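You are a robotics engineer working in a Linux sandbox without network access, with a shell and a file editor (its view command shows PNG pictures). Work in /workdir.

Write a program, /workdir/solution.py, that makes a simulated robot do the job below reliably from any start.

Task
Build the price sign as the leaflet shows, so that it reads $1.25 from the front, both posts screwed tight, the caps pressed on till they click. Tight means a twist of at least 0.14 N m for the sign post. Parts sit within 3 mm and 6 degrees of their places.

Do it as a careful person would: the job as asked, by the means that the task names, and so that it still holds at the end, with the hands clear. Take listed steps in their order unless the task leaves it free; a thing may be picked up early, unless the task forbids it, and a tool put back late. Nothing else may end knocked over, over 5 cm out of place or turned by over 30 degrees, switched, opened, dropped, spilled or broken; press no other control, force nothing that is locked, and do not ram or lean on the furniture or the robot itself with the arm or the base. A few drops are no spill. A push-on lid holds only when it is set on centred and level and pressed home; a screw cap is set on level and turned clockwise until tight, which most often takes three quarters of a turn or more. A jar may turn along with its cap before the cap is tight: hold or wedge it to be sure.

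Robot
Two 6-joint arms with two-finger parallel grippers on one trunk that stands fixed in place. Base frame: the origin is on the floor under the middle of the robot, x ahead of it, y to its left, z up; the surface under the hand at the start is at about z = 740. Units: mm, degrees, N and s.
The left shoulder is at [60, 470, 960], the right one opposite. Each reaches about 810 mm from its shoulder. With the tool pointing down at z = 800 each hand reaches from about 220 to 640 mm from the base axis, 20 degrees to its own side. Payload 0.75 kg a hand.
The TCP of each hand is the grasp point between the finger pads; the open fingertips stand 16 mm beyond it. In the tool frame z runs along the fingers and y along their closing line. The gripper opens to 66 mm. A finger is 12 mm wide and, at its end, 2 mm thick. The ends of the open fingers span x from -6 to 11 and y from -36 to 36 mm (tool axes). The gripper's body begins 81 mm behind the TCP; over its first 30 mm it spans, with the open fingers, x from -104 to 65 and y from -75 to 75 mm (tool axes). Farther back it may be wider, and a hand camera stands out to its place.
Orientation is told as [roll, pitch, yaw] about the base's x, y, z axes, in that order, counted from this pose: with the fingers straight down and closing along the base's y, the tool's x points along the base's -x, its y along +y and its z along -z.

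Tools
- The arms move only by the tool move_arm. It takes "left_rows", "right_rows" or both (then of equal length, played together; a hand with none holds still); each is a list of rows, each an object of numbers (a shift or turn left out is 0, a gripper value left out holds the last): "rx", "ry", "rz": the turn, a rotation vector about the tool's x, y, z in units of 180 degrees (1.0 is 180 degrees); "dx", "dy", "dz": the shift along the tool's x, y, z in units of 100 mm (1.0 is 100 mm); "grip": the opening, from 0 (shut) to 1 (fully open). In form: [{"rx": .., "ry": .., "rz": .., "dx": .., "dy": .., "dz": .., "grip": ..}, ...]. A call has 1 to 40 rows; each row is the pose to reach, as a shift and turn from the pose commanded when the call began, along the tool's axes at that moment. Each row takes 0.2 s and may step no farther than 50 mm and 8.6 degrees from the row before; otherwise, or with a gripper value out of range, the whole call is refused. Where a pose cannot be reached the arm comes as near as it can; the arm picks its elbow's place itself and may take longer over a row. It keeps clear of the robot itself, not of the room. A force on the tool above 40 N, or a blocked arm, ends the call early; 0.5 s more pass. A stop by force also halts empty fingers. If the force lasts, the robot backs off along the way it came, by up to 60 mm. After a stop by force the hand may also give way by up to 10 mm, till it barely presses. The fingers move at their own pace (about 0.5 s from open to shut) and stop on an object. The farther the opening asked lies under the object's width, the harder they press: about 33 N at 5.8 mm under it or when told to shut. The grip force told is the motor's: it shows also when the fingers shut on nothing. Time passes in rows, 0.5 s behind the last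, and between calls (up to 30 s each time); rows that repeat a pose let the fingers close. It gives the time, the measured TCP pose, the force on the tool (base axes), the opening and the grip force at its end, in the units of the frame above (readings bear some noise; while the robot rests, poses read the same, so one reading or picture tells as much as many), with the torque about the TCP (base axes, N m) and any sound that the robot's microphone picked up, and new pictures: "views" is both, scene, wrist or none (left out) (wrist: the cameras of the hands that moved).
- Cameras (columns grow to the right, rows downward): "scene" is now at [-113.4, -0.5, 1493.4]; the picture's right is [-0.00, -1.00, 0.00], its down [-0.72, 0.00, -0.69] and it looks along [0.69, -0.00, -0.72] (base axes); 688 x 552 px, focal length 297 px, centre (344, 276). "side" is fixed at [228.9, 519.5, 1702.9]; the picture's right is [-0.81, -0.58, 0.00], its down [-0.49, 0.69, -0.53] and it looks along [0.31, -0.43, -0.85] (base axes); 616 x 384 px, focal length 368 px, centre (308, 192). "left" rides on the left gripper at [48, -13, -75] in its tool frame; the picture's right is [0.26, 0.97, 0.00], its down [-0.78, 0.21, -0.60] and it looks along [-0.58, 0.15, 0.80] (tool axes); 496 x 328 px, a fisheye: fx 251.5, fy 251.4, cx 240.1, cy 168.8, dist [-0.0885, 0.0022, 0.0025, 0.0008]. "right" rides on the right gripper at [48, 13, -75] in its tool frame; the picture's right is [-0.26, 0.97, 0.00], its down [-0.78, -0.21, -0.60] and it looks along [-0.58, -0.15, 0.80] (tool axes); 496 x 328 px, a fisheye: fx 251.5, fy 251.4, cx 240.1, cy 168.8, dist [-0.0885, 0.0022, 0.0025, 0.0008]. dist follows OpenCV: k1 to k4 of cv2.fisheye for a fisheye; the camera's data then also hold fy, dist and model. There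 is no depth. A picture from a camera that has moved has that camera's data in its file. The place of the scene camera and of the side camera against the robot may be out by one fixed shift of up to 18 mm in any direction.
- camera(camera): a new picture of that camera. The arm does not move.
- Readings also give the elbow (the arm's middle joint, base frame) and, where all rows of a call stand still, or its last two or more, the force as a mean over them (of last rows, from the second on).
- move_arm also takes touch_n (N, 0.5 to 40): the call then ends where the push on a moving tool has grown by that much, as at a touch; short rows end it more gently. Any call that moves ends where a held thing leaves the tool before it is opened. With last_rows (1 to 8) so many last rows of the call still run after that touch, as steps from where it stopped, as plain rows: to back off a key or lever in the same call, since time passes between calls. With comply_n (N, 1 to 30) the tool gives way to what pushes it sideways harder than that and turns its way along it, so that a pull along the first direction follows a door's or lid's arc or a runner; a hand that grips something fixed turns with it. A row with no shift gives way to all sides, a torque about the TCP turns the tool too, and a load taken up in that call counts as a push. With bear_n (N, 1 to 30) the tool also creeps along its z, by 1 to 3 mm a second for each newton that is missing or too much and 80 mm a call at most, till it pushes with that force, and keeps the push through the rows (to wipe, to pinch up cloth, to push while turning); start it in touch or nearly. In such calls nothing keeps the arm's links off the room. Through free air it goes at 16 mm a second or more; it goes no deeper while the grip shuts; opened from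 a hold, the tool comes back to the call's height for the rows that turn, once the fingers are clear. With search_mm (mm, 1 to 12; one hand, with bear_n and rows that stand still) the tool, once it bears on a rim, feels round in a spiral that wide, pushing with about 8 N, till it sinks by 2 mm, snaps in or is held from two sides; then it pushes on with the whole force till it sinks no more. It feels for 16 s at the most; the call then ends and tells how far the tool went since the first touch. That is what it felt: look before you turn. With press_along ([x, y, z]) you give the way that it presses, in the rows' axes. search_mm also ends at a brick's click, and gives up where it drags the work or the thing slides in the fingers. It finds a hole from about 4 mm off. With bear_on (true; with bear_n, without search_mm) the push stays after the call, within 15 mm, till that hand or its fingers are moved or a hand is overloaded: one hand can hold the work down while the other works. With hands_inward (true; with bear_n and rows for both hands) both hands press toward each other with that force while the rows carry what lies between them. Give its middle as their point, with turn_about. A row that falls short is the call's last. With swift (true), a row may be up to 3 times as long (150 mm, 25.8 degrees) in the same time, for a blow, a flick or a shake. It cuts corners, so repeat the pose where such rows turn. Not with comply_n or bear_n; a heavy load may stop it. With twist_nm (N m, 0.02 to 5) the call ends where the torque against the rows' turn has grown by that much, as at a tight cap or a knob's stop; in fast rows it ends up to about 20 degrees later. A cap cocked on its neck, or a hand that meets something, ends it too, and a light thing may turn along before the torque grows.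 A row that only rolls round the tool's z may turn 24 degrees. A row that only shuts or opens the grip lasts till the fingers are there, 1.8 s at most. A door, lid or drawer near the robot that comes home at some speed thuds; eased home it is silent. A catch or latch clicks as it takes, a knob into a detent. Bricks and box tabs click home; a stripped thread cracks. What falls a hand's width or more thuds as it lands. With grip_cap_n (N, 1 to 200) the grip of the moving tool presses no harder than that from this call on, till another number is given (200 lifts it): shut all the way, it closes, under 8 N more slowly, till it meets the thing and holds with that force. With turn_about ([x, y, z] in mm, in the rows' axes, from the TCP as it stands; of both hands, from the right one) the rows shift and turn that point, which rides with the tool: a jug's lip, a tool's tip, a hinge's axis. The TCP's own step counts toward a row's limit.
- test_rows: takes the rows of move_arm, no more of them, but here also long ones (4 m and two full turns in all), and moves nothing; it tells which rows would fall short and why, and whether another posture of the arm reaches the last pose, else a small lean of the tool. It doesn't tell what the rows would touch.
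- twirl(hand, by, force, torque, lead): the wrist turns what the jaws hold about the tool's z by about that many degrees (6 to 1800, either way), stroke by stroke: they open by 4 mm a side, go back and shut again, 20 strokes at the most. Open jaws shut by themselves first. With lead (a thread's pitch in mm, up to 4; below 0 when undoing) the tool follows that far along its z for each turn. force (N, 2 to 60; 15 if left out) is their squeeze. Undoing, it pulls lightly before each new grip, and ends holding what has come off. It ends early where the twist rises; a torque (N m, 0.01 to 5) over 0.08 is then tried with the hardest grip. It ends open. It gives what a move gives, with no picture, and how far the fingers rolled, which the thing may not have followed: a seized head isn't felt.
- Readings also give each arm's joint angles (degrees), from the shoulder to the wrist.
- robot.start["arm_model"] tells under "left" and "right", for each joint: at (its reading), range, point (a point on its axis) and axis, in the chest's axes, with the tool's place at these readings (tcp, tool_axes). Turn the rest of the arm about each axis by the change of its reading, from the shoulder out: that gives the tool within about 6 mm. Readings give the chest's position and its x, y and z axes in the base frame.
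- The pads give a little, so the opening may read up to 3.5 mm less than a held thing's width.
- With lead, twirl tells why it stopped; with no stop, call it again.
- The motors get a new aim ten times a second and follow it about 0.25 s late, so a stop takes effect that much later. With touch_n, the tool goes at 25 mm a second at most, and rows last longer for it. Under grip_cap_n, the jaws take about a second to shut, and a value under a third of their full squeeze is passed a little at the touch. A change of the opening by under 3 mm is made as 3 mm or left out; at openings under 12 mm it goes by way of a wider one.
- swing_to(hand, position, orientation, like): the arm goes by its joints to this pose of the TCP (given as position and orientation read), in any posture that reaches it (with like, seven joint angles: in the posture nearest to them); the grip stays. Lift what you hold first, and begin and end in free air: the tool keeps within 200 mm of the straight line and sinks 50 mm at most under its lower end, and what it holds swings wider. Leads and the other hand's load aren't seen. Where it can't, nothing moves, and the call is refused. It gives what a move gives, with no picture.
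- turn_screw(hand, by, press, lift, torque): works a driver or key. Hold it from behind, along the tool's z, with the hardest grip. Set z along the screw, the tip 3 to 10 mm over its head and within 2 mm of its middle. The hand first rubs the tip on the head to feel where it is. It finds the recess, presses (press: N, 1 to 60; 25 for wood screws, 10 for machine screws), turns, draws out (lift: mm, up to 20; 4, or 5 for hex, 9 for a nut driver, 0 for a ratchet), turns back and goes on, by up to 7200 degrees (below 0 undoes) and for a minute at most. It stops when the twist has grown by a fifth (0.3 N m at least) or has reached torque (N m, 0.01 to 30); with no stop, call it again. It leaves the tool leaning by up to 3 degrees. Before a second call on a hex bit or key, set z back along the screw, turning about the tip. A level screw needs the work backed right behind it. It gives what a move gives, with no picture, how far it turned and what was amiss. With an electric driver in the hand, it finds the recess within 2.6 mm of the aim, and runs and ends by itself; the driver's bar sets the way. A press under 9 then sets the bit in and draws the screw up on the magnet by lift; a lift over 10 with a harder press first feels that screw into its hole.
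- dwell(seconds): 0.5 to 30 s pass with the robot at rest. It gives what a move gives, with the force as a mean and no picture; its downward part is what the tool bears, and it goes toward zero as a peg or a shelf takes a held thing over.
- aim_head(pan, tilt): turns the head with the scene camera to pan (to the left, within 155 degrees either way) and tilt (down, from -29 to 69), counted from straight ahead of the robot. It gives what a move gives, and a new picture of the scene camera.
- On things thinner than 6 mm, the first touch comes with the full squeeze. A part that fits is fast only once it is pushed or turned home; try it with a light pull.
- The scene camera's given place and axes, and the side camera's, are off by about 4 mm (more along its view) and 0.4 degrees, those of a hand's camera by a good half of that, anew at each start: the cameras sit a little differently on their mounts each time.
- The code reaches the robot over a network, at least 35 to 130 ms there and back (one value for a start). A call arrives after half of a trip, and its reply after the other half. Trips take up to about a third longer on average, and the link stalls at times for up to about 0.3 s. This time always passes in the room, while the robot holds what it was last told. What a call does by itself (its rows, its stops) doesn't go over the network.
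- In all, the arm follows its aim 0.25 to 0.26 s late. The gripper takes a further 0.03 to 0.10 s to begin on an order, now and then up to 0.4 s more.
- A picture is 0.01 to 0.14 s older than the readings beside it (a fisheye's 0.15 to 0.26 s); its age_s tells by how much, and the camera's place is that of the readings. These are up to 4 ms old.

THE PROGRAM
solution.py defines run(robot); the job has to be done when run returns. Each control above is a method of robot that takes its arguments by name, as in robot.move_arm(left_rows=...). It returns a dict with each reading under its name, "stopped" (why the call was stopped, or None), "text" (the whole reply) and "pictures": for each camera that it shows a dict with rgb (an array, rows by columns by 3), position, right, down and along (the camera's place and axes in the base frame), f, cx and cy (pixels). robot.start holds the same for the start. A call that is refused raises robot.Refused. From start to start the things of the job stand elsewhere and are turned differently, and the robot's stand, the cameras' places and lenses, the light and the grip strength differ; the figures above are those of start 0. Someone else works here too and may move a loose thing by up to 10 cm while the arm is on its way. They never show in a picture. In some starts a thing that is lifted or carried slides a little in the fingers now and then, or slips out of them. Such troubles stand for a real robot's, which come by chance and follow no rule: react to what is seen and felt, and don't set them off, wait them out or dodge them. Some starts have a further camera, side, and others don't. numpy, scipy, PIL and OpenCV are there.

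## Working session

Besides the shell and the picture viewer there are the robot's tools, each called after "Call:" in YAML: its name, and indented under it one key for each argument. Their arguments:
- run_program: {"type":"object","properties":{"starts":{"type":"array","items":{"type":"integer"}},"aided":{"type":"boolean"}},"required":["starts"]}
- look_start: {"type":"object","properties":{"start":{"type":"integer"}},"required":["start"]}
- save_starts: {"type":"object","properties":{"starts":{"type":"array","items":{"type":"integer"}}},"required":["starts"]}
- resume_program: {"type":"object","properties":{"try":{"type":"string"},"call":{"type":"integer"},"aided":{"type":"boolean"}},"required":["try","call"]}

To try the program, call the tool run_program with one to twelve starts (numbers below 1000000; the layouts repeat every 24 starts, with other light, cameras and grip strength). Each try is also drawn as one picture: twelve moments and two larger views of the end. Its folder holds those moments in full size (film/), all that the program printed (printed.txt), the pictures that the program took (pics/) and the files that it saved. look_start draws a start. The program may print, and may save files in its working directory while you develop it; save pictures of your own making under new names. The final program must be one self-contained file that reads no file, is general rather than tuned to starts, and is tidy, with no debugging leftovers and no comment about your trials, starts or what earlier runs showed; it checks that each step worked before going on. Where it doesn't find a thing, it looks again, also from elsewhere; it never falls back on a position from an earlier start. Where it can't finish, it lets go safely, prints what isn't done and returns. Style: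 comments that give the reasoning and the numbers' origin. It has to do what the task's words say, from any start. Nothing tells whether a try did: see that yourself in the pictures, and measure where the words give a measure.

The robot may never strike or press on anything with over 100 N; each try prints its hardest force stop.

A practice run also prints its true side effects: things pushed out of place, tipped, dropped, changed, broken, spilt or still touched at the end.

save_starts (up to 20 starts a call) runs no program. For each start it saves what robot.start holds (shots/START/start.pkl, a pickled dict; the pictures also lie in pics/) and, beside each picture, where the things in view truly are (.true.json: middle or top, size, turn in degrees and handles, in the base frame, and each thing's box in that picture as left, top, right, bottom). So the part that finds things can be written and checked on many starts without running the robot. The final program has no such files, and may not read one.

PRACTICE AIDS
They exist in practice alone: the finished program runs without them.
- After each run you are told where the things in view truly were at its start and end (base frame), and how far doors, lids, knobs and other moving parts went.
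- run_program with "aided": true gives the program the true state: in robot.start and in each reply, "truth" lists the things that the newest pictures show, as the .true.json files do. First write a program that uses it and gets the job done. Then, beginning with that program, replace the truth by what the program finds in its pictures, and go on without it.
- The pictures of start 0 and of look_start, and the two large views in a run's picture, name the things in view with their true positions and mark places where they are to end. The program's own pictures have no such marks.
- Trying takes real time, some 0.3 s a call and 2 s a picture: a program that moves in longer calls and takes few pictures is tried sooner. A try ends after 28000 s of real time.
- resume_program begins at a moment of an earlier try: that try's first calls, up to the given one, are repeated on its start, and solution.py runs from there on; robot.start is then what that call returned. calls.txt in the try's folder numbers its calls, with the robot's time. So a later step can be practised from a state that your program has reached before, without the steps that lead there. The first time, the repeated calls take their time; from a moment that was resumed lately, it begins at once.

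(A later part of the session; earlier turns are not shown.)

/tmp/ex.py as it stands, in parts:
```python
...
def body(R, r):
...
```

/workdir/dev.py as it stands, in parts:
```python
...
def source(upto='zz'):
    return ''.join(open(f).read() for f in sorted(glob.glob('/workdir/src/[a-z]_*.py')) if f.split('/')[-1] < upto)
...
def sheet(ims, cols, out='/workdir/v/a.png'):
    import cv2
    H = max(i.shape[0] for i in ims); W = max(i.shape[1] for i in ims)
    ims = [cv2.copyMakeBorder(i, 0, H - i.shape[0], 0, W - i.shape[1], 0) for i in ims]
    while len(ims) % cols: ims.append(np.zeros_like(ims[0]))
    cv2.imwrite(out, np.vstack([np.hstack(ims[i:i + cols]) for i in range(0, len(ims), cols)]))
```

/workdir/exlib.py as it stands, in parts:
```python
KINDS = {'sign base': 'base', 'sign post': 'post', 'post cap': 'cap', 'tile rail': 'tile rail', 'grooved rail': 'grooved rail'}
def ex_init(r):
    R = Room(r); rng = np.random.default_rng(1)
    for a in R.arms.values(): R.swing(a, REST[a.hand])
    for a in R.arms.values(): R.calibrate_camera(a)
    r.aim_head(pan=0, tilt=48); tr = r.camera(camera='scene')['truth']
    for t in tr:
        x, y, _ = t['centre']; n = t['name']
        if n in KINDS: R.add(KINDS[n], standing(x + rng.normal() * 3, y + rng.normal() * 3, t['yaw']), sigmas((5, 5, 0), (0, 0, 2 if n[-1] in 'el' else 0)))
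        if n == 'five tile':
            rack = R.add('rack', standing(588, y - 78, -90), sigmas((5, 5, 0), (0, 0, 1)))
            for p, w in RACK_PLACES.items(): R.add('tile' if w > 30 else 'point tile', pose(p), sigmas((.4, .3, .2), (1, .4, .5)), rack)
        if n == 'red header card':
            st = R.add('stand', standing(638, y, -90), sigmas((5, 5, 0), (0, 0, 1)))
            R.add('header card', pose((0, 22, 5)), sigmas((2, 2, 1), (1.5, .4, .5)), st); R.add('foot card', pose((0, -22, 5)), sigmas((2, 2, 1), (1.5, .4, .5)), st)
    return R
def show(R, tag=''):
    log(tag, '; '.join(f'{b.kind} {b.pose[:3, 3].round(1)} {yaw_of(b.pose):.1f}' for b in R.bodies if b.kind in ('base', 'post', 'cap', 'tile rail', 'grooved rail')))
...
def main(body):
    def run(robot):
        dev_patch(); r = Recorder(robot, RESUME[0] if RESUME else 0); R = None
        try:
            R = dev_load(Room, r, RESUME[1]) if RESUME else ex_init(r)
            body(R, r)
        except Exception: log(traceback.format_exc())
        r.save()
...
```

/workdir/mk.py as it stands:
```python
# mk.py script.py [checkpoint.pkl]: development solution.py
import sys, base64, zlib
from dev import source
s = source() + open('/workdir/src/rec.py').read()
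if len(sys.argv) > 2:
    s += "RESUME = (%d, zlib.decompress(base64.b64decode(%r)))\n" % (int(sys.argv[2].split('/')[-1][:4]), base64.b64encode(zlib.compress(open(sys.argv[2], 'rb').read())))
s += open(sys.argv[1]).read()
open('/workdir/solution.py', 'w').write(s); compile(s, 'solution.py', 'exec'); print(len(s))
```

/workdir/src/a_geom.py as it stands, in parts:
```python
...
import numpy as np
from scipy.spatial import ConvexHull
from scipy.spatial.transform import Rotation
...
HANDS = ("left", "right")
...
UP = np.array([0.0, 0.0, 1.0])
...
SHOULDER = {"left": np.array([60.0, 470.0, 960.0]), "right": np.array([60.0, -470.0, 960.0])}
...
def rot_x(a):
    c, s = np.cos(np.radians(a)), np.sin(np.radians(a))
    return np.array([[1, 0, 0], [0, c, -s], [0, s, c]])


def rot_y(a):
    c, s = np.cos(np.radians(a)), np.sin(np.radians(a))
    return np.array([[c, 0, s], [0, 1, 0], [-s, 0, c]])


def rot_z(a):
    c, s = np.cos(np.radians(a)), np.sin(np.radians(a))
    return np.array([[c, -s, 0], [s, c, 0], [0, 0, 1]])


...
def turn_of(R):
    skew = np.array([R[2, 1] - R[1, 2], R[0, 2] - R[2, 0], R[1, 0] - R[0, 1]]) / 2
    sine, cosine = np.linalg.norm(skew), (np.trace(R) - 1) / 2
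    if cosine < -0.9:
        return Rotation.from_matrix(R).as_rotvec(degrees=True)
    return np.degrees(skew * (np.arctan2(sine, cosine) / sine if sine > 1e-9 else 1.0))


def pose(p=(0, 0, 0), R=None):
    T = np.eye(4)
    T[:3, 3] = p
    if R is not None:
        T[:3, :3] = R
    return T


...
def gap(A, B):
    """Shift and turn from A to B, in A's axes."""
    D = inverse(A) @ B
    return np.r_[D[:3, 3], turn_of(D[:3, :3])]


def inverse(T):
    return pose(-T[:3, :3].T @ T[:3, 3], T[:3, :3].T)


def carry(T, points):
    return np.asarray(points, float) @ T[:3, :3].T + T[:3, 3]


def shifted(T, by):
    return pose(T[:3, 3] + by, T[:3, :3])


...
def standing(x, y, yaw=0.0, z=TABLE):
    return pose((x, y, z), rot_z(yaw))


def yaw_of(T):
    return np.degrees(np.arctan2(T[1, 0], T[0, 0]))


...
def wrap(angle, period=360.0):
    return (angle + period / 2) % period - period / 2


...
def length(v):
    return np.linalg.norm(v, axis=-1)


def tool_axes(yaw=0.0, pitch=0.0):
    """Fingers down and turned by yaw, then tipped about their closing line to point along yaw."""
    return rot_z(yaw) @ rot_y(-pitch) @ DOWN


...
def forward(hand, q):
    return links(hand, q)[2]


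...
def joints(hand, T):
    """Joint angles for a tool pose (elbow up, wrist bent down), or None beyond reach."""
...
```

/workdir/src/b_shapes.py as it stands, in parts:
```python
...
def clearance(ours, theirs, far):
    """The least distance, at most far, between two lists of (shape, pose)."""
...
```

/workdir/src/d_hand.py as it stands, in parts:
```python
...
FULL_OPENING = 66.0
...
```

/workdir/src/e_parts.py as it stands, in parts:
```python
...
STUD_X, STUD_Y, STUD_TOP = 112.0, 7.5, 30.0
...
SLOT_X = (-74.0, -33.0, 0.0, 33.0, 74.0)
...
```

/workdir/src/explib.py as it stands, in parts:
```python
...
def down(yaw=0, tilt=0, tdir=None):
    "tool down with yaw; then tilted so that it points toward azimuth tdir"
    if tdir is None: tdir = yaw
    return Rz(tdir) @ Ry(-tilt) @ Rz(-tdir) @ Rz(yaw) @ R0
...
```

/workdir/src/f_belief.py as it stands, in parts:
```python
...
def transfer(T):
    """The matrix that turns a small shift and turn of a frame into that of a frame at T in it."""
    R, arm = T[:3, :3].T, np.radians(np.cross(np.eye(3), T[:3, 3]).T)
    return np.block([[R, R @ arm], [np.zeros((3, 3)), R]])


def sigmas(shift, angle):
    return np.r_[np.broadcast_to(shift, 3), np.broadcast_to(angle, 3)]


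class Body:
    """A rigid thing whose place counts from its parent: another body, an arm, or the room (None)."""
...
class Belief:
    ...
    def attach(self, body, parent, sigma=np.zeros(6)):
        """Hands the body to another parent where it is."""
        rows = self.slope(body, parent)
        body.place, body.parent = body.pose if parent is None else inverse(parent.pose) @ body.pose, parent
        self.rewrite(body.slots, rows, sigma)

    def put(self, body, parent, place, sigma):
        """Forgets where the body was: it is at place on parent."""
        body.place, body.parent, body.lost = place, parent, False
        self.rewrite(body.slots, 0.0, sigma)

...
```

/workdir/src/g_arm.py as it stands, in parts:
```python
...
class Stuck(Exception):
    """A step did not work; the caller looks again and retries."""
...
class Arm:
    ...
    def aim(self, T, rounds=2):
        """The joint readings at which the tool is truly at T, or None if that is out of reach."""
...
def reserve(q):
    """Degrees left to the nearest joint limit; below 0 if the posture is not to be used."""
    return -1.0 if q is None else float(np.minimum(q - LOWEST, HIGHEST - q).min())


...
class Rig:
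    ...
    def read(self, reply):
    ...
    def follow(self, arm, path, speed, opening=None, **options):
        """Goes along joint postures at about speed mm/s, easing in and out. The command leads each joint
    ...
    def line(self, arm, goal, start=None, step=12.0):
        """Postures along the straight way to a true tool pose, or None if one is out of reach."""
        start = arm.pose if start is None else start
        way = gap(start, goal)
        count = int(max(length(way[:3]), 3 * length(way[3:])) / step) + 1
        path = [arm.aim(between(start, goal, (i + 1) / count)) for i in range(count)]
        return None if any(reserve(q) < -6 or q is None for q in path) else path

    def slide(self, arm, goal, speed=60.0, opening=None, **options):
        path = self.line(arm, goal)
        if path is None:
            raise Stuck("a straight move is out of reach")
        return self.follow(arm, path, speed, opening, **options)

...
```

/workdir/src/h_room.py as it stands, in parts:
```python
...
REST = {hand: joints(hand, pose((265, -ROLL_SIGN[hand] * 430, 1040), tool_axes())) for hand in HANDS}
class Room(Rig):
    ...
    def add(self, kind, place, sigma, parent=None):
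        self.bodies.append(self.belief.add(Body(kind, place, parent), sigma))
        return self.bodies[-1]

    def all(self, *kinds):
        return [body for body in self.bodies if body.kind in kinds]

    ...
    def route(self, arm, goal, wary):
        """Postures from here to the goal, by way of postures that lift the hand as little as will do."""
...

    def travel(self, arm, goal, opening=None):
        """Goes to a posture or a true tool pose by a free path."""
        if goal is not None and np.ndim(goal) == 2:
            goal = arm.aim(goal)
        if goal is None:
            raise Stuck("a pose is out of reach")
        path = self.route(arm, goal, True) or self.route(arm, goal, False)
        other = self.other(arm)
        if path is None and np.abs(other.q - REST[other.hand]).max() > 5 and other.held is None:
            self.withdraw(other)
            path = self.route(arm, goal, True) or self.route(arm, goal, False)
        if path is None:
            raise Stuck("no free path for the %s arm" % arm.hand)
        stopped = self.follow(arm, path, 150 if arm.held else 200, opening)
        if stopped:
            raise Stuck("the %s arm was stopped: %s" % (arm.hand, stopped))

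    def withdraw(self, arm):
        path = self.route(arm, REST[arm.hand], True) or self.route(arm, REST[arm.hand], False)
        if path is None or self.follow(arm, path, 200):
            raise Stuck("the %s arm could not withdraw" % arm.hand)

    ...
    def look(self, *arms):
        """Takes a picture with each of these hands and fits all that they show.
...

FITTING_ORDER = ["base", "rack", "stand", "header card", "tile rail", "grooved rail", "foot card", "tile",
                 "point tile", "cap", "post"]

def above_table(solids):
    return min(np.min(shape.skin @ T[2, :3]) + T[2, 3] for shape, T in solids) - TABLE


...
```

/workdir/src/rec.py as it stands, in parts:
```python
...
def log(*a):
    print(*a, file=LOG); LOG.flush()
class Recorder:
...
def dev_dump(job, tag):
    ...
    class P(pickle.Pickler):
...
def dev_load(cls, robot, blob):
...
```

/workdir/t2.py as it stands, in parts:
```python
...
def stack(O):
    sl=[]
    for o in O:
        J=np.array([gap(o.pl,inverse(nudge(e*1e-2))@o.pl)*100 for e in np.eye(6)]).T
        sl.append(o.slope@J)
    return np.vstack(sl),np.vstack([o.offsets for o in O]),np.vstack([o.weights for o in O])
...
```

```bash
cd /workdir && cat > src/j_handling.py <<'E'
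# ---------------------------------------------------------------------------
# Handling: choosing a grip that serves at both ends of a move, taking, and setting down.
# ---------------------------------------------------------------------------

PAD_MIDDLE, FINGERTIP = 3.0, 17.0  # x of the pads' middle and z of their ends, in the tool's frame
ROUND = ("post", "cap")
COMPASS = range(0, 360, 30)


class Grip:
    """The tool's pose in a part's frame: point lies between the pads, depth mm from the TCP toward the tips."""

    def __init__(self, point, yaw, pitch, depth, width, gape, cost, lean=0.0):
        self.point, self.yaw, self.pitch, self.width, self.cost = np.array(point, float), yaw, pitch, width, cost
        self.opening = width + gape
        self.place = pose(point, tool_axes(yaw, pitch)) @ pose((-PAD_MIDDLE, 0, -depth))
        # Leaning is for the approach alone; the shutting fingers set the part square again.
        self.approach = pose(point, tool_axes(yaw, pitch) @ rot_x(lean)) @ pose((-PAD_MIDDLE, 0, -depth))


def rail_grips():
    return [Grip((x, 0, 11), yaw, pitch, depth, 21, 20, abs(x) / 30 + abs(pitch) / 25 + (pitch < 0) + depth / 3)
            for x in (0, -20, 20, -50, 50, -80, 80) for yaw in (0, 180)
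            for pitch in (0, 15, 30, 45, 58, -15, -30, -45) for depth in (9, 12)]


def tile_grips(width):
    """By the edges from the front: only a tool that points forward reaches the rack's back row."""
    return [Grip((0, 0, 66), 90, pitch, 10.5, width, 11, abs(pitch - 44) / 6) for pitch in (32, 38, 44, 50)]


def card_grips(height, xs):
    return [Grip((x, 0, height), yaw, pitch, 8, 4, 18, abs(x) / 20 + abs(pitch) / 15 + abs(lean) / 3, lean)
            for x in xs for yaw in (0, 180) for pitch in (0, 15, 30, -15, -30) for lean in (0, -4, 4, -7, 7)]


GRIPS = {
    # Upright, the post's axis is the wrist's, so that a roll of the wrist screws it in.
    "post": [Grip((2, 0, 93) @ rot_z(-yaw) * (-1, -1, 1), yaw, 0, 0, 12.6, 26, 0) for yaw in COMPASS]
    + [Grip((0, 0, 78), yaw, pitch, 4, 12.6, 26, 1 + abs(pitch) / 30 + (pitch < 0))
       for yaw in COMPASS for pitch in (25, 45, 60, 75, -45, -60, -75)],
    "cap": [Grip((0, 0, 7), yaw, pitch, depth, 20, 20, pitch / 15 + depth / 3)
            for yaw in COMPASS for pitch in (0, 15, 30, 45) for depth in (12, 14)],
    "tile rail": rail_grips(),
    "grooved rail": rail_grips(),
    "tile": tile_grips(36),
    "point tile": tile_grips(20),
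    "header card": card_grips(71, (0, -20, 20)),
    "foot card": card_grips(38, (0,)),
}


class Errand:
    """Where a part is to go: poses that are equally good, the height of the straight way down to them,
    the hands that may bring it, and the grips that suit."""

    def __init__(self, places, rise, hands=HANDS, suits=lambda grip: True, play=8.0):
        self.places, self.rise, self.hands, self.suits, self.play = places, rise, hands, suits, play


def spun(kind, place):
    """The poses in which a part looks the same."""
    turns = COMPASS if kind in ROUND else (0, 180) if kind.endswith("rail") else (0,)
    return [place @ pose(R=rot_z(angle)) for angle in turns]


def stand_off(shape, grip):
    """How far back along its fingers the tool must be to have them 20 mm clear of the part."""
    points = carry(inverse(grip.place), shape.skin)
    return FINGERTIP + 20 - min(points[np.abs(points[:, 0]) < 25, 2].min(), 0)


def footprint(body):
    """Points of a thing's outline on the table."""
    return carry(body.pose, body.shape.skin)[:, :2]


class Handling(Room):
    def ease(self, arm, tools, obstacles, opening):
        """How comfortable these tool poses are (larger is better), or None if one is not possible."""
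        postures = []
        for T in tools:
            postures.append(arm.aim(T, 1))
            if reserve(postures[-1]) < 0 or np.abs(postures[-1] - postures[0]).max() > 70:
                return None
        room = 16.0
        for q in postures:
            solids = arm.solids(q, opening)
            if above_table(solids[:2]) < 1.2 or above_table(solids[2:]) < 10:
                return None
            # The fingers' place is known best, so they may come closest.
            room = min(room, clearance(solids[2:], obstacles, room + 4) - 4, clearance(solids[:2], obstacles, room))
            if room < 1.0:
                return None
        return room / 5 + min(20, *map(reserve, postures)) / 6

    def ease_of_taking(self, arm, part, place, grip):
        tool = place @ grip.approach
        tools = [tool, tool @ pose((0, 0, -stand_off(part.shape, grip))), shifted(tool, 25 * UP)]
        return self.ease(arm, tools, self.obstacles(arm, [part], other_arm=False), grip.opening)

    def easiest_place(self, arm, part, grip, errand):
        obstacles, best = self.obstacles(arm, [part], other_arm=False), (None, None)
        for place in errand.places:
            tool = place @ grip.place
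            tools = [tool, shifted(tool, errand.rise * UP), tool @ pose((0, 0, -stand_off(part.shape, grip) + 15))]
            ease = self.ease(arm, tools, obstacles, grip.width + errand.play)
            if ease is not None:
                # Of equally easy poses the one that leaves the wrist near the middle of its range.
                ease -= abs(joints(arm.hand, tool @ pose((0, 0, -3)))[5]) / 200 if part.kind in ROUND else 0
                best = max(best, (ease, place), key=lambda pair: -99 if pair[0] is None else pair[0])
        return best

    def takings(self, part, place, errand, most):
        """The best few (score, arm, grip) with which the part can be taken from a place."""
        found = []
        for grip in sorted(filter(errand.suits, GRIPS[part.kind]), key=lambda grip: grip.cost):
            if len(found) >= most and grip.cost > 6.6 - sorted(score for score, _, _ in found)[-most]:
                break  # no ease can make up for this cost
            for hand in errand.hands:
                ease = self.ease_of_taking(self.arms[hand], part, place, grip)
                if ease is not None:
                    roll = joints(hand, place @ grip.approach @ pose((0, 0, -6)))
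                    found.append((ease - grip.cost - (0 if roll is None else abs(roll[5]) / 150), self.arms[hand], grip))
        return sorted(found, key=lambda item: -item[0])

    def choose(self, part, errand, takings, tries=4):
        """The (arm, grip, place) that is best over both ends, or None."""
        found = []
        for score, arm, grip in takings:
            ease, place = self.easiest_place(arm, part, grip, errand)
            if ease is not None:
                found.append((score + ease, arm, grip, place))
                if len(found) >= tries:
                    break
        return max(found, key=lambda item: item[0])[1:] if found else None

    def spots(self, part, keep_clear, toward):
        """Free places on the table, those nearest to a point first."""
        others = [footprint(body) for body in self.bodies if body is not part and body.parent is None]
        taken = cKDTree(np.vstack(others + [keep_clear]))
        yaws = (0,) if part.kind in ROUND else range(-90, 90, 15)
        grid = itertools.product(range(240, 580, 20), range(-360, 620, 20), yaws)
        outline, berth = part.shape.skin[part.shape.skin[:, 2] == 0][::3], 55 if part.kind in ROUND else 28
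        for x, y, yaw in sorted(grid, key=lambda spot: length(spot[:2] - np.array(toward))):
            points = carry(standing(x, y, yaw), outline)[:, :2]
            if points[:, 0].min() > 215 and points[:, 1].min() > -400 and taken.query(points)[0].min() > berth:
                yield standing(x, y, yaw)

    def relocate(self, part, keep_clear, toward, then=None):
        """Sets a part down near a point, if possible where it can be taken for the errand that follows."""
        takings = self.takings(part, part.pose, Errand([], 0), 12)[:30]
        fallback = None
        for spot in itertools.islice(self.spots(part, keep_clear, toward), 60):
            step = self.choose(part, Errand(spun(part.kind, spot), 30, play=20), takings, 2)
            fallback = fallback or step
            if step and (then is None or self.choose(part, then, self.takings(part, spot, then, 2), 1)):
                break
        else:
            step = fallback
        if step is None:
            raise Stuck("the %s cannot be moved from where it is" % part.kind)
        arm, grip, place = step
        self.take(arm, part, grip)
        self.set_down(arm, grip, place)

    def fetch(self, part, errand, keep_clear, toward):
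        """Takes a part in a grip that suits the errand, if need be after setting it down within reach."""
        for _ in range(3):
            step = self.choose(part, errand, self.takings(part, part.pose, errand, 4))
            if step:
                self.take(step[0], part, step[1])
                return step
            self.relocate(part, keep_clear, toward, errand)
        raise Stuck("no grip on the %s suits" % part.kind)

    def steer(self, arm, goal, within, tries=4):
        """Small moves until the tool is within so many mm of goal(), which a look may have changed."""
        for _ in range(tries):
            miss = gap(arm.pose, goal())
            if length(miss[:3]) < within and length(miss[3:]) < max(0.5, within):
                break
            self.slide(arm, goal(), 40)

    def confirm(self, part, *arms):
        if self.look(*arms).get(part, 0.0) < 0.45:
            part.lost = True
            raise Stuck("the %s is not where it was" % part.kind)

    def close_in(self, arm, part, grip):
        """Brings the open fingers round a part, looking twice on the way."""
        away = stand_off(part.shape, grip)

        def goal(back=0.0):
            return part.pose @ grip.approach @ pose((0, 0, -back))

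        self.travel(arm, goal(away + 15), FULL_OPENING, away + 15)
        self.confirm(part, arm)
        self.slide(arm, goal(away - 12), 70, grip.opening)
        self.confirm(part, arm)
        self.steer(arm, lambda: goal(away - 12), 2.0, 2)
        if self.slide(arm, goal(), 50):
            raise Stuck("the fingers ran into something at the %s" % part.kind)
        self.steer(arm, goal, 1.2, 2)

    def clasp(self, arm, grip, what):
        self.grip(arm, 0)
        if not grip.width - 3.5 < arm.opening < grip.width + 2:
            raise Stuck("the fingers shut to %.1f mm on the %s" % (arm.opening, what))

    def take(self, arm, part, grip):
        self.close_in(arm, part, grip)
        self.clasp(arm, grip, part.kind)
        self.belief.attach(part, arm, sigmas(1.0, 2.0))
        arm.held = part
        self.square_up(arm, grip)
        self.slide(arm, shifted(arm.pose, 25 * UP), 50)
        self.check_hold(arm)

    def square_up(self, arm, grip):
        """The pads have centred the part and turned its faces to theirs."""
        part = arm.held
        seat = part.place @ grip.place
        ideal = pose((seat[0, 3], 0, seat[2, 3]), rot_y(turn_of(seat[:3, :3])[1])) @ inverse(grip.place)
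        spread = transfer(inverse(grip.place))
        self.belief.put(part, arm, ideal, np.zeros(6))
        self.belief.spread[part.slots, part.slots] = spread @ np.diag(sigmas((1.2, 0.4, 1.2), (0.7, 2.0, 0.7)) ** 2) @ spread.T

    def check_hold(self, arm):
        self.confirm(arm.held, arm)

    def tool_for(self, arm, place):
        """The tool's pose that brings the held part to a place."""
        return place @ inverse(arm.held.place)

    def let_go(self, arm, opening, parent=None, sigma=sigmas(1.0, 1.0)):
        part, arm.held = arm.held, None
        self.grip(arm, opening)
        self.belief.attach(part, parent, sigma)

    def back_off(self, arm, by):
        for share in (1.0, 0.7, 0.4):
            path = self.line(arm, arm.pose @ pose((0, 0, -by * share)))
            if path:
                return self.follow(arm, path, 80)

    def set_down(self, arm, grip, place):
        part = arm.held
        self.travel(arm, self.tool_for(arm, shifted(place, 25 * UP)))
        self.check_hold(arm)
        self.slide(arm, self.tool_for(arm, shifted(place, 5 * UP)), 50)
        self.slide(arm, self.tool_for(arm, shifted(place, -1.5 * UP)), 25, touch_n=15)
        self.let_go(arm, grip.opening)
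        self.lay(part, part.pose, 1.5)
        self.back_off(arm, stand_off(part.shape, grip))
        self.confirm(part, arm)

    def lay(self, part, near, sigma):
        """The part stands on the table, about at near."""
        self.belief.put(part, None, standing(near[0, 3], near[1, 3], yaw_of(near)),
                        sigmas((sigma + 2, sigma + 2, 0.1), (0.05, 0.05, 0 if part.kind in ROUND else sigma)))


E
cat > src/k_site.py <<'E'
# ---------------------------------------------------------------------------
# Bringing the base to where both arms can work on it. It is too wide for the fingers,
# so it is slid over the table by its studs.
# ---------------------------------------------------------------------------

# The left arm must stand upright over both studs, and the right one must face the slots.
SITE = (370.0, 135.0, -28.0)
STUDS = np.array([(-STUD_X, STUD_Y), (STUD_X, STUD_Y)])
BASE_HALF = np.array([132.0, 47.5])
FRICTION_RADIUS = 110.0  # of the base on the table; it decides how the base swings behind a stud
REGRIP_COST, CLEARING_COST = 200.0, 700.0  # in mm of sliding


def on_base(states, points):
    """Where points of the base lie for each of its states (x, y, yaw)."""
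    c, s = np.cos(np.radians(states[:, 2:3])), np.sin(np.radians(states[:, 2:3]))
    x, y = np.asarray(points, float).T
    return np.stack([states[:, 0:1] + c * x - s * y, states[:, 1:2] + s * x + c * y], -1)


def from_base(states, points):
    """For each state of the base, how far each point lies from it."""
    c, s = np.cos(np.radians(states[:, 2:3])), np.sin(np.radians(states[:, 2:3]))
    x, y = points[:, 0] - states[:, 0:1], points[:, 1] - states[:, 1:2]
    return np.hypot(np.maximum(np.abs(c * x + s * y) - BASE_HALF[0], 0),
                    np.maximum(np.abs(c * y - s * x) - BASE_HALF[1], 0))


BASE_CORNERS = BASE_HALF * [(1, 1), (1, -1), (-1, -1), (-1, 1)]


def site_reserve(states):
    """By how many mm a state of the base is within what the later steps need."""
    left = 572 - length(on_base(states, STUDS) - SHOULDER["left"][:2]).max(1)
    wrists = on_base(states, [(x, STUD_Y - 141) for x in SLOT_X[::4]])  # the right one's, pitched by 45 degrees
    right = 578 - length(wrists - SHOULDER["right"][:2]).max(1)
    deck = on_base(states, BASE_CORNERS)[..., 0].min(1) - 200
    return np.min([left, right, deck, 2 * (20 - np.abs(wrap(states[:, 2] - SITE[2])))], 0)


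def slides():
    """Short pulls at either stud: the stud, the pull's length, and the base's step (x, y, yaw) in its own frame."""
    found = []
    for stud, reach, angle in itertools.product((0, 1), (24.0, 9.0), np.radians(COMPASS)):
        across = np.array([-STUDS[stud, 1], STUDS[stud, 0]])
        pull = reach * np.array([np.cos(angle), np.sin(angle)])
        # Dry friction: the base turns by the pull's moment over the friction radius squared.
        force = np.linalg.solve(np.eye(2) + np.outer(across, across) / FRICTION_RADIUS ** 2, pull)
        yaw = np.degrees(across @ force / FRICTION_RADIUS ** 2)
        found.append((stud, reach, *(STUDS[stud] + pull - rot_z(yaw)[:2, :2] @ STUDS[stud]), yaw))
    return np.array(found)


def plan_slide(start, fixed, loose, barred):
    """A* over the base's states. loose lists (points, berth, is tall) of things that can be cleared away;
    the studs in barred cannot be taken at the start. Gives the states, the stud held on the way
    to each, and the indices of the things in the way."""
    steps, first = slides(), np.array([start])
    berths = [min(berth, from_base(first, points).min() - 2) for points, berth, _ in loose]
    wall = min(12, from_base(first, fixed).min() - 2)
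    deck = min(205, on_base(first, BASE_CORNERS)[..., 0].min() - 2)
    site = on_base(np.array([SITE]), STUDS)
    nodes = np.array([[*start, -1, 0, 0, -1, 0]])  # x, y, yaw, stud, things hit (bits), cost, parent, is a goal
    waiting, guesses, visited = np.array([0]), np.zeros(1), set()
    while len(waiting) and len(nodes) < 1500000:
        now = guesses <= min(guesses.min() + 15, np.sort(guesses)[:400][-1])
        batch, waiting, guesses = waiting[now][np.argsort(guesses[now])], waiting[~now], guesses[~now]
        if nodes[batch, 7].any():
            way = [nodes[batch[nodes[batch, 7] > 0][0]]]
            while way[0][6] >= 0:
                way.insert(0, nodes[int(way[0][6])])
            way = np.array(way)
            return way[:, :3], way[:, 3].astype(int), [i for i in range(len(loose)) if int(way[-1, 4]) >> i & 1]
        cells = np.c_[np.round(nodes[batch, :3] / (10, 10, 5)) % (999, 999, 72), nodes[batch, 3]]
        batch = np.array([i for i, cell in zip(batch, map(tuple, cells)) if not (cell in visited or visited.add(cell))], int)
        old, step = np.repeat(nodes[batch], len(steps), 0), np.tile(steps, (len(batch), 1))
        states = np.c_[on_base(nodes[batch], steps[:, 2:4]).reshape(-1, 2), old[:, 2] + step[:, 4]]
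        studs = on_base(states, STUDS)
        held = studs[np.arange(len(studs)), step[:, 0].astype(int)]
        reach = np.min([length(held - SHOULDER[hand][:2]) for hand in HANDS], 0)
        corners = on_base(states, BASE_CORNERS)[..., 0]
        keep = ((reach < 700) & (held[:, 0] > 245) & (corners.min(1) > deck) & (corners.max(1) < 740)
                & (from_base(states, fixed).min(1) > wall) & ~((old[:, 3] < 0) & np.isin(step[:, 0], barred)))
        goal, hit = site_reserve(states) > 9, old[:, 4].astype(int)
        cost = old[:, 5] + step[:, 1] * (1 + np.maximum(reach - 570, 0) / 100) + 2 + REGRIP_COST * (old[:, 3] != step[:, 0])
        for i, (points, berth, tall) in enumerate(loose):
            near = from_base(states, points).min(1) < np.where(goal, berth + 6, berths[i])
            if tall:  # in the way of the hand as well
                near |= np.where(goal, length(studs - points.mean(0)).min(1), length(held - points.mean(0))) < 80
            cost += CLEARING_COST * (near & (hit >> i & 1 == 0))
            hit |= near.astype(int) << i
        new = np.c_[states, step[:, 0], hit, cost, np.repeat(batch, len(steps)), goal][keep]
        waiting = np.r_[waiting, len(nodes) + np.arange(len(new))]
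        guesses = np.r_[guesses, new[:, 5] + 1.5 * np.maximum(length(studs[keep] - site).max(1) - 25, 0)]
        nodes = np.vstack([nodes, new])
    raise Stuck("the base has no way to its working place")


def thinned(points, cell=14.0):
    return points[np.unique(np.round(points / cell), axis=0, return_index=True)[1]]


def state_of(body):
    return np.array([*body.pose[:2, 3], yaw_of(body.pose)])


class Siting(Handling):
    def place_base(self, base):
        barred = []
        for _ in range(24):
            loose = [body for body in self.bodies if body.parent is None and body.kind in GRIPS]
            things = [(thinned(footprint(body)), 22 if body.kind == "post" else 12, body.kind == "post") for body in loose]
            start = state_of(base)
            if site_reserve(start[None])[0] > 0:
                return
            fixed = thinned(np.vstack([footprint(body) for body in self.all("rack", "stand")]), 25)
            states, studs, hit = plan_slide(start, fixed, things, barred)
            swept = thinned(on_base(states, base.shape.skin[:, :2]).reshape(-1, 2))
            if hit:
                self.clear_away(min((loose[i] for i in hit), key=lambda body: body.kind != "post"), swept)
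            elif self.pull(base, states[:1 + np.argmax(np.r_[studs[1:], -1] != studs[1])], studs[1]):
                barred = []
            elif barred:
                self.clear_away(min(self.all("post"), key=lambda post: from_base(states[:1], footprint(post)).min()), swept)
                barred = []
            else:
                barred = [studs[1]]
        raise Stuck("the base does not come to its working place")

    def clear_away(self, part, swept):
        self.relocate(part, swept, (380, 400) if part.kind in ROUND else (300, -20))

    def pull(self, base, states, stud):
        """Slides the base by a stud through as many of the states as one grip allows."""
        turned = np.abs(states[:, 2] - states[0, 2])
        places = [standing(*state) for state in states[:1 + np.argmax(np.r_[turned[1:], 999] > 75)]]
        options = []
        for arm, yaw, pitch in itertools.product(self.arms.values(), range(0, 360, 15), (0, 20, 35, 48)):
            grip = Grip((*STUDS[stud], 25.5 + pitch / 40), yaw, pitch, 9 + pitch / 30, 7.6, 24, pitch / 20)
            path = [joints(arm.hand, place @ grip.place) for place in places]
            count = np.argmax([reserve(q) < 4 or np.abs(q - path[max(i - 1, 0)]).max() > 45
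                               for i, q in enumerate(path)] + [True])
            if count > 1:
                options.append((count - grip.cost / 3 - abs(path[0][5]) / 300, count, arm, grip))
        best = (0.0, 0, None, None)
        for score, count, arm, grip in sorted(options, key=lambda option: -option[0]):
            if score > best[0] and self.ease_of_taking(arm, base, base.pose, grip) is not None:
                obstacles = self.obstacles(arm, [base], other_arm=False)
                free = np.argmax([self.room(arm, joints(arm.hand, place @ grip.place), obstacles, 12, 8) < 10
                                  for place in places[1:count]] + [True]) + 1
                if free > 1 and score - count + free > best[0]:
                    best = (score - count + free, free, arm, grip)
        _, count, arm, grip = best
        if arm is None:
            return False
        self.make_room(arm, [joints(arm.hand, place @ grip.place) for place in places[:count]])
        self.close_in(arm, base, grip)
        self.clasp(arm, grip, "stud")
        seat, first = inverse(base.pose) @ arm.pose, base.pose @ inverse(places[0])
        path = [arm.aim(first @ place @ seat) for place in places[1:count]]
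        path = list(itertools.takewhile(lambda q: q is not None, path))
        stopped = self.follow(arm, path, 70) if path else None
        self.grip(arm, grip.opening)
        self.lay(base, arm.pose @ inverse(seat), 6.0)
        self.back_off(arm, 60)
        self.confirm(base, arm)
        return not stopped


E
python - <<'E'
s=open('/workdir/src/a_geom.py').read()
s=s.replace('from scipy.spatial import ConvexHull','from scipy.spatial import ConvexHull, cKDTree'); open('/workdir/src/a_geom.py','w').write(s)
s=open('/workdir/src/h_room.py').read()
old=s[s.index('    def travel(self'):s.index('    def withdraw')]
new='''    def travel(self, arm, goal, opening=None, onward=0.0):
        """Goes to a posture or a true tool pose by a free path. The other arm gives way, also for
        the stretch that the tool is to go onward from there."""
        q = arm.aim(goal) if np.ndim(goal) == 2 else goal
        if reserve(q) < -6 or q is None:
            raise Stuck("a pose is out of the %s arm's reach" % arm.hand)
        self.make_room(arm, [q, joints(arm.hand, forward(arm.hand, q) @ pose((0, 0, onward)))])
        path = self.route(arm, q, True)
        if path is None:
            self.withdraw(self.other(arm))
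            path = self.route(arm, q, True) or self.route(arm, q, False)
        if path is None:
            raise Stuck("no free path for the %s arm" % arm.hand)
        stopped = self.follow(arm, path, 150 if arm.held else 200, opening)
        if stopped:
            raise Stuck("the %s arm was stopped: %s" % (arm.hand, stopped))

    def make_room(self, arm, postures):
        other = self.other(arm)
        if any(clearance(arm.solids(q, FULL_OPENING), other.solids(), 40) < 40 for q in postures if q is not None):
            self.withdraw(other)

'''
s=s.replace(old,new)
s=s.replace('''    def withdraw(self, arm):
''','''    def withdraw(self, arm):
        if np.abs(arm.q - REST[arm.hand]).max() < 5:
            return
''')
open('/workdir/src/h_room.py','w').write(s)
E
cat > t11.py <<'E'
from dev import *; exec(source()); from lay import things
KINDS = {'sign base': 'base', 'sign post': 'post', 'post cap': 'cap', 'tile rail': 'tile rail', 'grooved rail': 'grooved rail'}
ims=[]; k=0.3
for s in range(24):
    B=[]; seen=[]
    for t in things(s):
        x,y,_=t['centre']; n=t['name']
        if n in KINDS: B.append(Body(KINDS[n],standing(x,y,t['yaw'])))
        if n=='five tile': B.append(Body('rack',standing(588,y-78,-90)))
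        if n=='red header card': B.append(Body('stand',standing(638,y,-90)))
    base=[b for b in B if b.kind=='base'][0]; loose=[b for b in B if b.kind in GRIPS]
    th=[(thinned(footprint(b)),22 if b.kind=='post' else 12,b.kind=='post') for b in loose]
    fixed=thinned(np.vstack([footprint(b) for b in B if b.kind in('rack','stand')]),25); t=time.time()
    st,sd,hit=plan_slide(state_of(base),fixed,th,[])
    print(s,state_of(base),'%.1fs'%(time.time()-t),len(st),'legs',int((np.diff(sd)!=0).sum()),[loose[i].kind for i in hit],st[-1])
    im=np.full((190,250,3),255,np.uint8); P=lambda x,y:(int((520-y)*k),int((780-x)*k))
    for q in st: cv2.polylines(im,[np.array([P(*p) for p in on_base(q[None],BASE_CORNERS)[0]])],True,(230,190,160),1)
    for q,c in((st[0],(200,80,0)),(st[-1],(0,160,0))): cv2.polylines(im,[np.array([P(*p) for p in on_base(q[None],BASE_CORNERS)[0]])],True,c,1)
    for i in range(1,len(st)): a=on_base(st[i-1:i+1],STUDS[sd[i]][None])[:,0]; cv2.line(im,P(*a[0]),P(*a[1]),(0,0,255) if sd[i] else (200,0,200),2)
    for i,b in enumerate(loose+[b for b in B if b.kind in('rack','stand')]):
        for p in thinned(footprint(b),8): cv2.circle(im,P(*p),1,(0,140,255) if i in hit else (0,0,0),-1)
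    cv2.putText(im,str(s),(3,14),0,0.5,(0,0,0)); cv2.rectangle(im,(0,0),(249,189),(0,0,0)); ims.append(im[:185])
sheet(ims,6)
E
timeout 550 python t11.py
```

```text
0 [586. 107. -66.] 2.5s 16 legs 1 ['tile rail'] [378.81 141.42 -22.94]
1 [ 616.   59. -105.] 5.4s 29 legs 3 [] [363.45 138.54 -35.22]
2 [494.  33. 108.] 0.6s 23 legs 1 [] [359.91 136.36 -15.33]
3 [571.  64.  73.] 1.4s 19 legs 2 [] [368.32 131.92 -17.49]
4 [579. 113. -13.] 1.4s 15 legs 1 ['tile rail'] [361.49 141.74 -18.12]
5 [355. 120.  75.] 1.7s 23 legs 2 [] [354.84 138.07 -14.1 ]
6 [402. 177. -27.] 0.3s 14 legs 1 [] [357.14 138.17 -15.26]
7 [482.  86.  41.] 0.3s 17 legs 1 [] [354.16 135.71 -13.25]
8 [476.  70. 166.] 13.7s 32 legs 3 [] [364.64 135.15 324.26]
9 [355.  28. -82.] 0.5s 14 legs 1 [] [340.68 126.08 -42.02]
10 [427. 147.   3.] 0.0s 6 legs 1 [] [372.19 117.76 -13.45]
11 [467. 108. 177.] 18.4s 29 legs 3 [] [353.59 127.21 319.09]
12 [457.  70. 177.] 29.0s 30 legs 2 [] [340.94 121.25 318.73]
13 [410.  70.  80.] 2.3s 19 legs 2 [] [372.78 123.56 -14.56]
14 [511.  88.  -9.] 0.0s 10 legs 1 [] [359.5  141.33 -16.86]
15 [480.  81. 142.] 35.3s 33 legs 2 [] [362.47 132.43 -14.71]
16 [398. 155. 176.] 5.9s 30 legs 3 [] [344.92 135.08 321.45]
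17 [465.  43. -77.] 0.0s 9 legs 1 [] [355.89 128.56 -40.65]
18 [592.  65. 113.] 9.6s 32 legs 2 [] [357.55 102.09 -12.65]
19 [423.  99. 164.] 25.9s 30 legs 3 [] [353.68 134.22 322.09]
20 [407.  86.  29.] 0.2s 9 legs 2 [] [367.89 131.6  -15.94]
21 [ 460.   68. -128.] 3.4s 18 legs 2 [] [347.47 122.98 -40.47]
22 [467.  43.  18.] 0.0s 9 legs 1 [] [369.63 121.55 -17.98]
23 [379.  70. -51.] 0.0s 5 legs 1 [] [355.06 128.09 -37.13]
```

View /workdir/v/a.png

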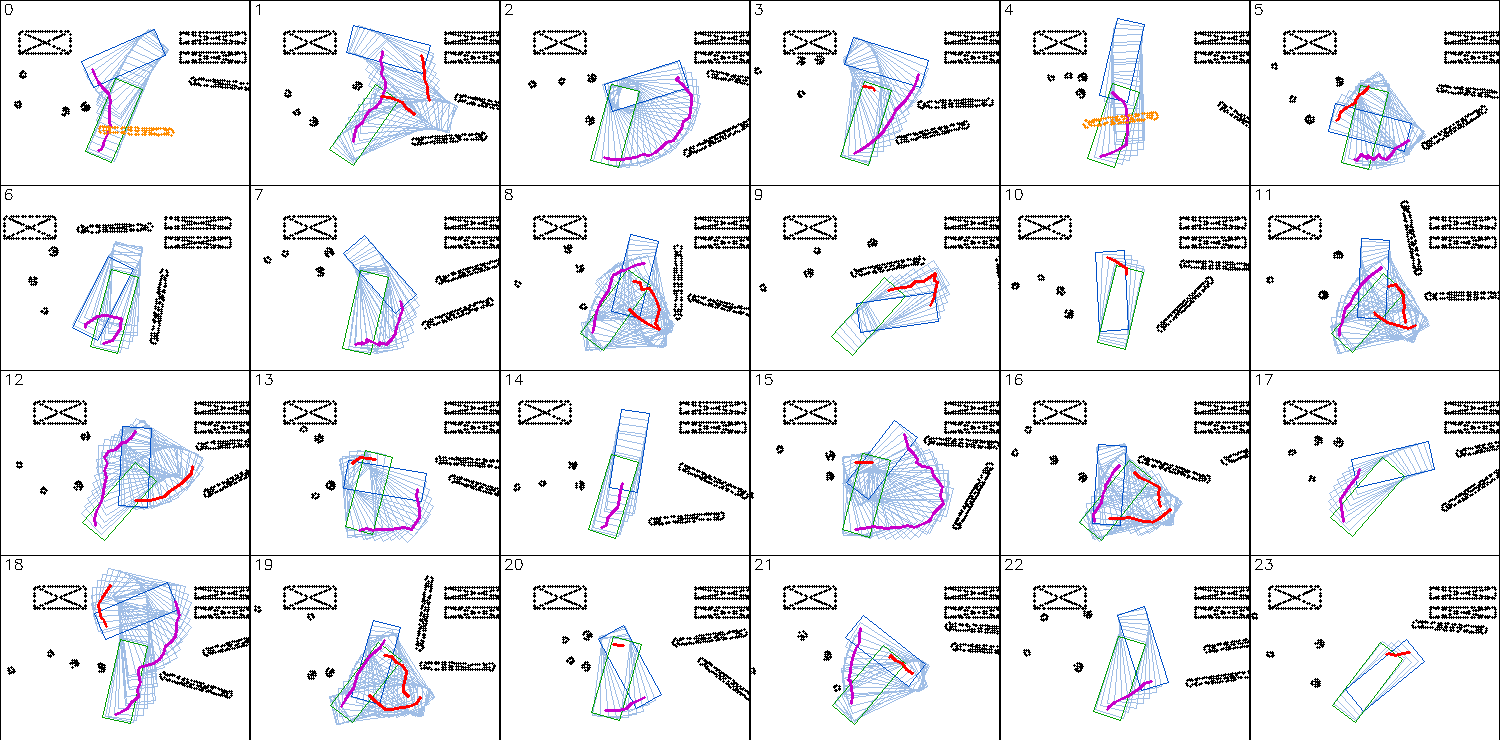

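```bash
cd /workdir && python - <<'E'
s=open('src/k_site.py').read()
old=s[s.index('    site = on_base(np.array([SITE]), STUDS)'):s.index('def thinned')]
new='''    site = on_base(np.array([SITE]), STUDS)
    nodes = np.zeros((1000000, 8))  # x, y, yaw, stud, things hit (bits), cost, parent, is a goal
    nodes[0], count = (*start, -1, 0, 0, -1, 0), 1
    cheapest = np.full((100, 100, 72, 2), np.inf)  # for cells of 10 mm and 5 degrees
    waiting, guesses = np.array([0]), np.zeros(1)
    while len(waiting) and count < len(nodes) - 300 * len(steps):
        order = np.argsort(guesses)
        now = min(300, np.sum(guesses <= guesses[order[0]] + 25))
        batch, waiting, guesses = waiting[order[:now]], waiting[order[now:]], guesses[order[now:]]
        if nodes[batch, 7].any():
            way = [nodes[batch[nodes[batch, 7] > 0][0]]]
            while way[0][6] >= 0:
                way.insert(0, nodes[int(way[0][6])])
            way = np.array(way)
            return way[:, :3], way[:, 3].astype(int), [i for i in range(len(loose)) if int(way[-1, 4]) >> i & 1]
        old, step = np.repeat(nodes[batch], len(steps), 0), np.tile(steps, (len(batch), 1))
        new = np.c_[on_base(nodes[batch], steps[:, 2:4]).reshape(-1, 2), old[:, 2] + step[:, 4], step[:, 0], old[:, 4:6],
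                    np.repeat(batch, len(steps)), 0 * old[:, 0]]
        held = np.where(step[:, :1] == 0, *on_base(new, STUDS).swapaxes(0, 1))
        reach = np.min([length(held - SHOULDER[hand][:2]) for hand in HANDS], 0)
        new[:, 5] += step[:, 1] * (1 + np.maximum(reach - 570, 0) / 100) + 2 + REGRIP_COST * (old[:, 3] != step[:, 0])
        cells = np.ravel_multi_index(np.round(new[:, :4] / (10, 10, 5, 1)).astype(int).T, cheapest.shape, "wrap")
        corners = on_base(new, BASE_CORNERS)[..., 0]
        keep = ((new[:, 5] < cheapest.flat[cells] - 10) & (reach < 700) & (held[:, 0] > 245) & (corners.min(1) > deck)
                & (corners.max(1) < 740) & ~((old[:, 3] < 0) & np.isin(step[:, 0], barred)))
        keep[keep] = from_base(new[keep], fixed).min(1) > wall
        new, held, cells = new[keep], held[keep], cells[keep]
        studs, goal, hit = on_base(new, STUDS), site_reserve(new) > 9, new[:, 4].astype(int)
        for i, (points, berth, tall) in enumerate(loose):
            near = from_base(new, points).min(1) < np.where(goal, berth + 6, berths[i])
            if tall:  # in the way of the hand as well
                near |= np.where(goal, length(studs - points.mean(0)).min(1), length(held - points.mean(0))) < 80
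            new[:, 5] += CLEARING_COST * (near & (hit >> i & 1 == 0))
            hit |= near.astype(int) << i
        new[:, 4], new[:, 7] = hit, goal
        order = np.argsort(new[:, 5])
        order = order[np.unique(cells[order], return_index=True)[1]]
        order = order[new[order, 5] < cheapest.flat[cells[order]] - 10]
        cheapest.flat[cells[order]] = new[order, 5]
        new, fresh = new[order], count + np.arange(len(order))
        nodes[fresh], count = new, count + len(order)
        # A degree of turn takes about 4 mm of pull.
        ahead = np.maximum(1.3 * (length(studs[order] - site).max(1) - 25), 4.5 * (np.abs(wrap(new[:, 2] - SITE[2])) - 15))
        waiting, guesses = np.r_[waiting, fresh], np.r_[guesses, new[:, 5] + np.maximum(ahead, 0)]
    raise Stuck("the base has no way to its working place")


'''
open('src/k_site.py','w').write(s.replace(old,new))
s=open('exlib.py').read()
s=s.replace('R = Room(r)','R = JOB(r)').replace('dev_load(Room,','dev_load(JOB,')
open('exlib.py','w').write(s)
E
timeout 550 python t11.py | cut -c1-100 | awk '{print $1,$(NF-7),$(NF-6),$(NF-5),$(NF-4),$(NF-3)}' | tr '\n' ';'
cat > ex4.py <<'E'
JOB = Siting
def body(R, r):
    L, Rt = R.left, R.right; base = R.all('base')[0]
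    for a, p, yaw in ((L, (370, 270, 1020), -30), (Rt, (370, -170, 1020), 30)):
        R.travel(a, pose(p, tool_axes(yaw))); R.look(a); show(R)
    pull0 = Siting.pull
    def pull(self, base, states, stud):
        log('PULL', stud, states[0], states[-1], len(states)); ok = pull0(self, base, states, stud); log('  ->', ok, state_of(base), 't', r.clock); return ok
    Siting.pull = pull
    lay0 = Handling.lay
    def lay(self, part, near, sigma): log('  lay', part.kind, near[:3, 3], yaw_of(near)); lay0(self, part, near, sigma)
    Handling.lay = lay
    R.place_base(base); show(R); dev_dump(R, 'sited')
run = main(body)
E
cat exlib.py ex4.py > /tmp/ex.py; python mk.py /tmp/ex.py
```

```text
0 16 legs 1 ['tile rail'];1 0.6s 18 legs 1 ['post'];2 0.2s 25 legs 1 [];3 17 legs 2 [] [370.99;4 14 legs 1 ['tile rail'];5 0.3s 18 legs 2 [];6 0.1s 5 legs 2 [];7 0.2s 20 legs 1 [];8 1.0s 29 legs 3 [];9 0.2s 16 legs 1 [];10 0.0s 5 legs 1 [];11 1.1s 26 legs 3 [];12 1.1s 33 legs 2 [];13 0.3s 24 legs 1 [];14 9 legs 1 [] [352.64;15 0.8s 37 legs 1 [];16 1.0s 41 legs 2 [];17 0.0s 9 legs 1 [];18 28 legs 3 [] [351.77;19 1.6s 29 legs 3 [];20 0.1s 10 legs 2 [];21 0.5s 19 legs 2 [];22 0.0s 9 legs 1 [];23 0.0s 4 legs 1 [];86166
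```

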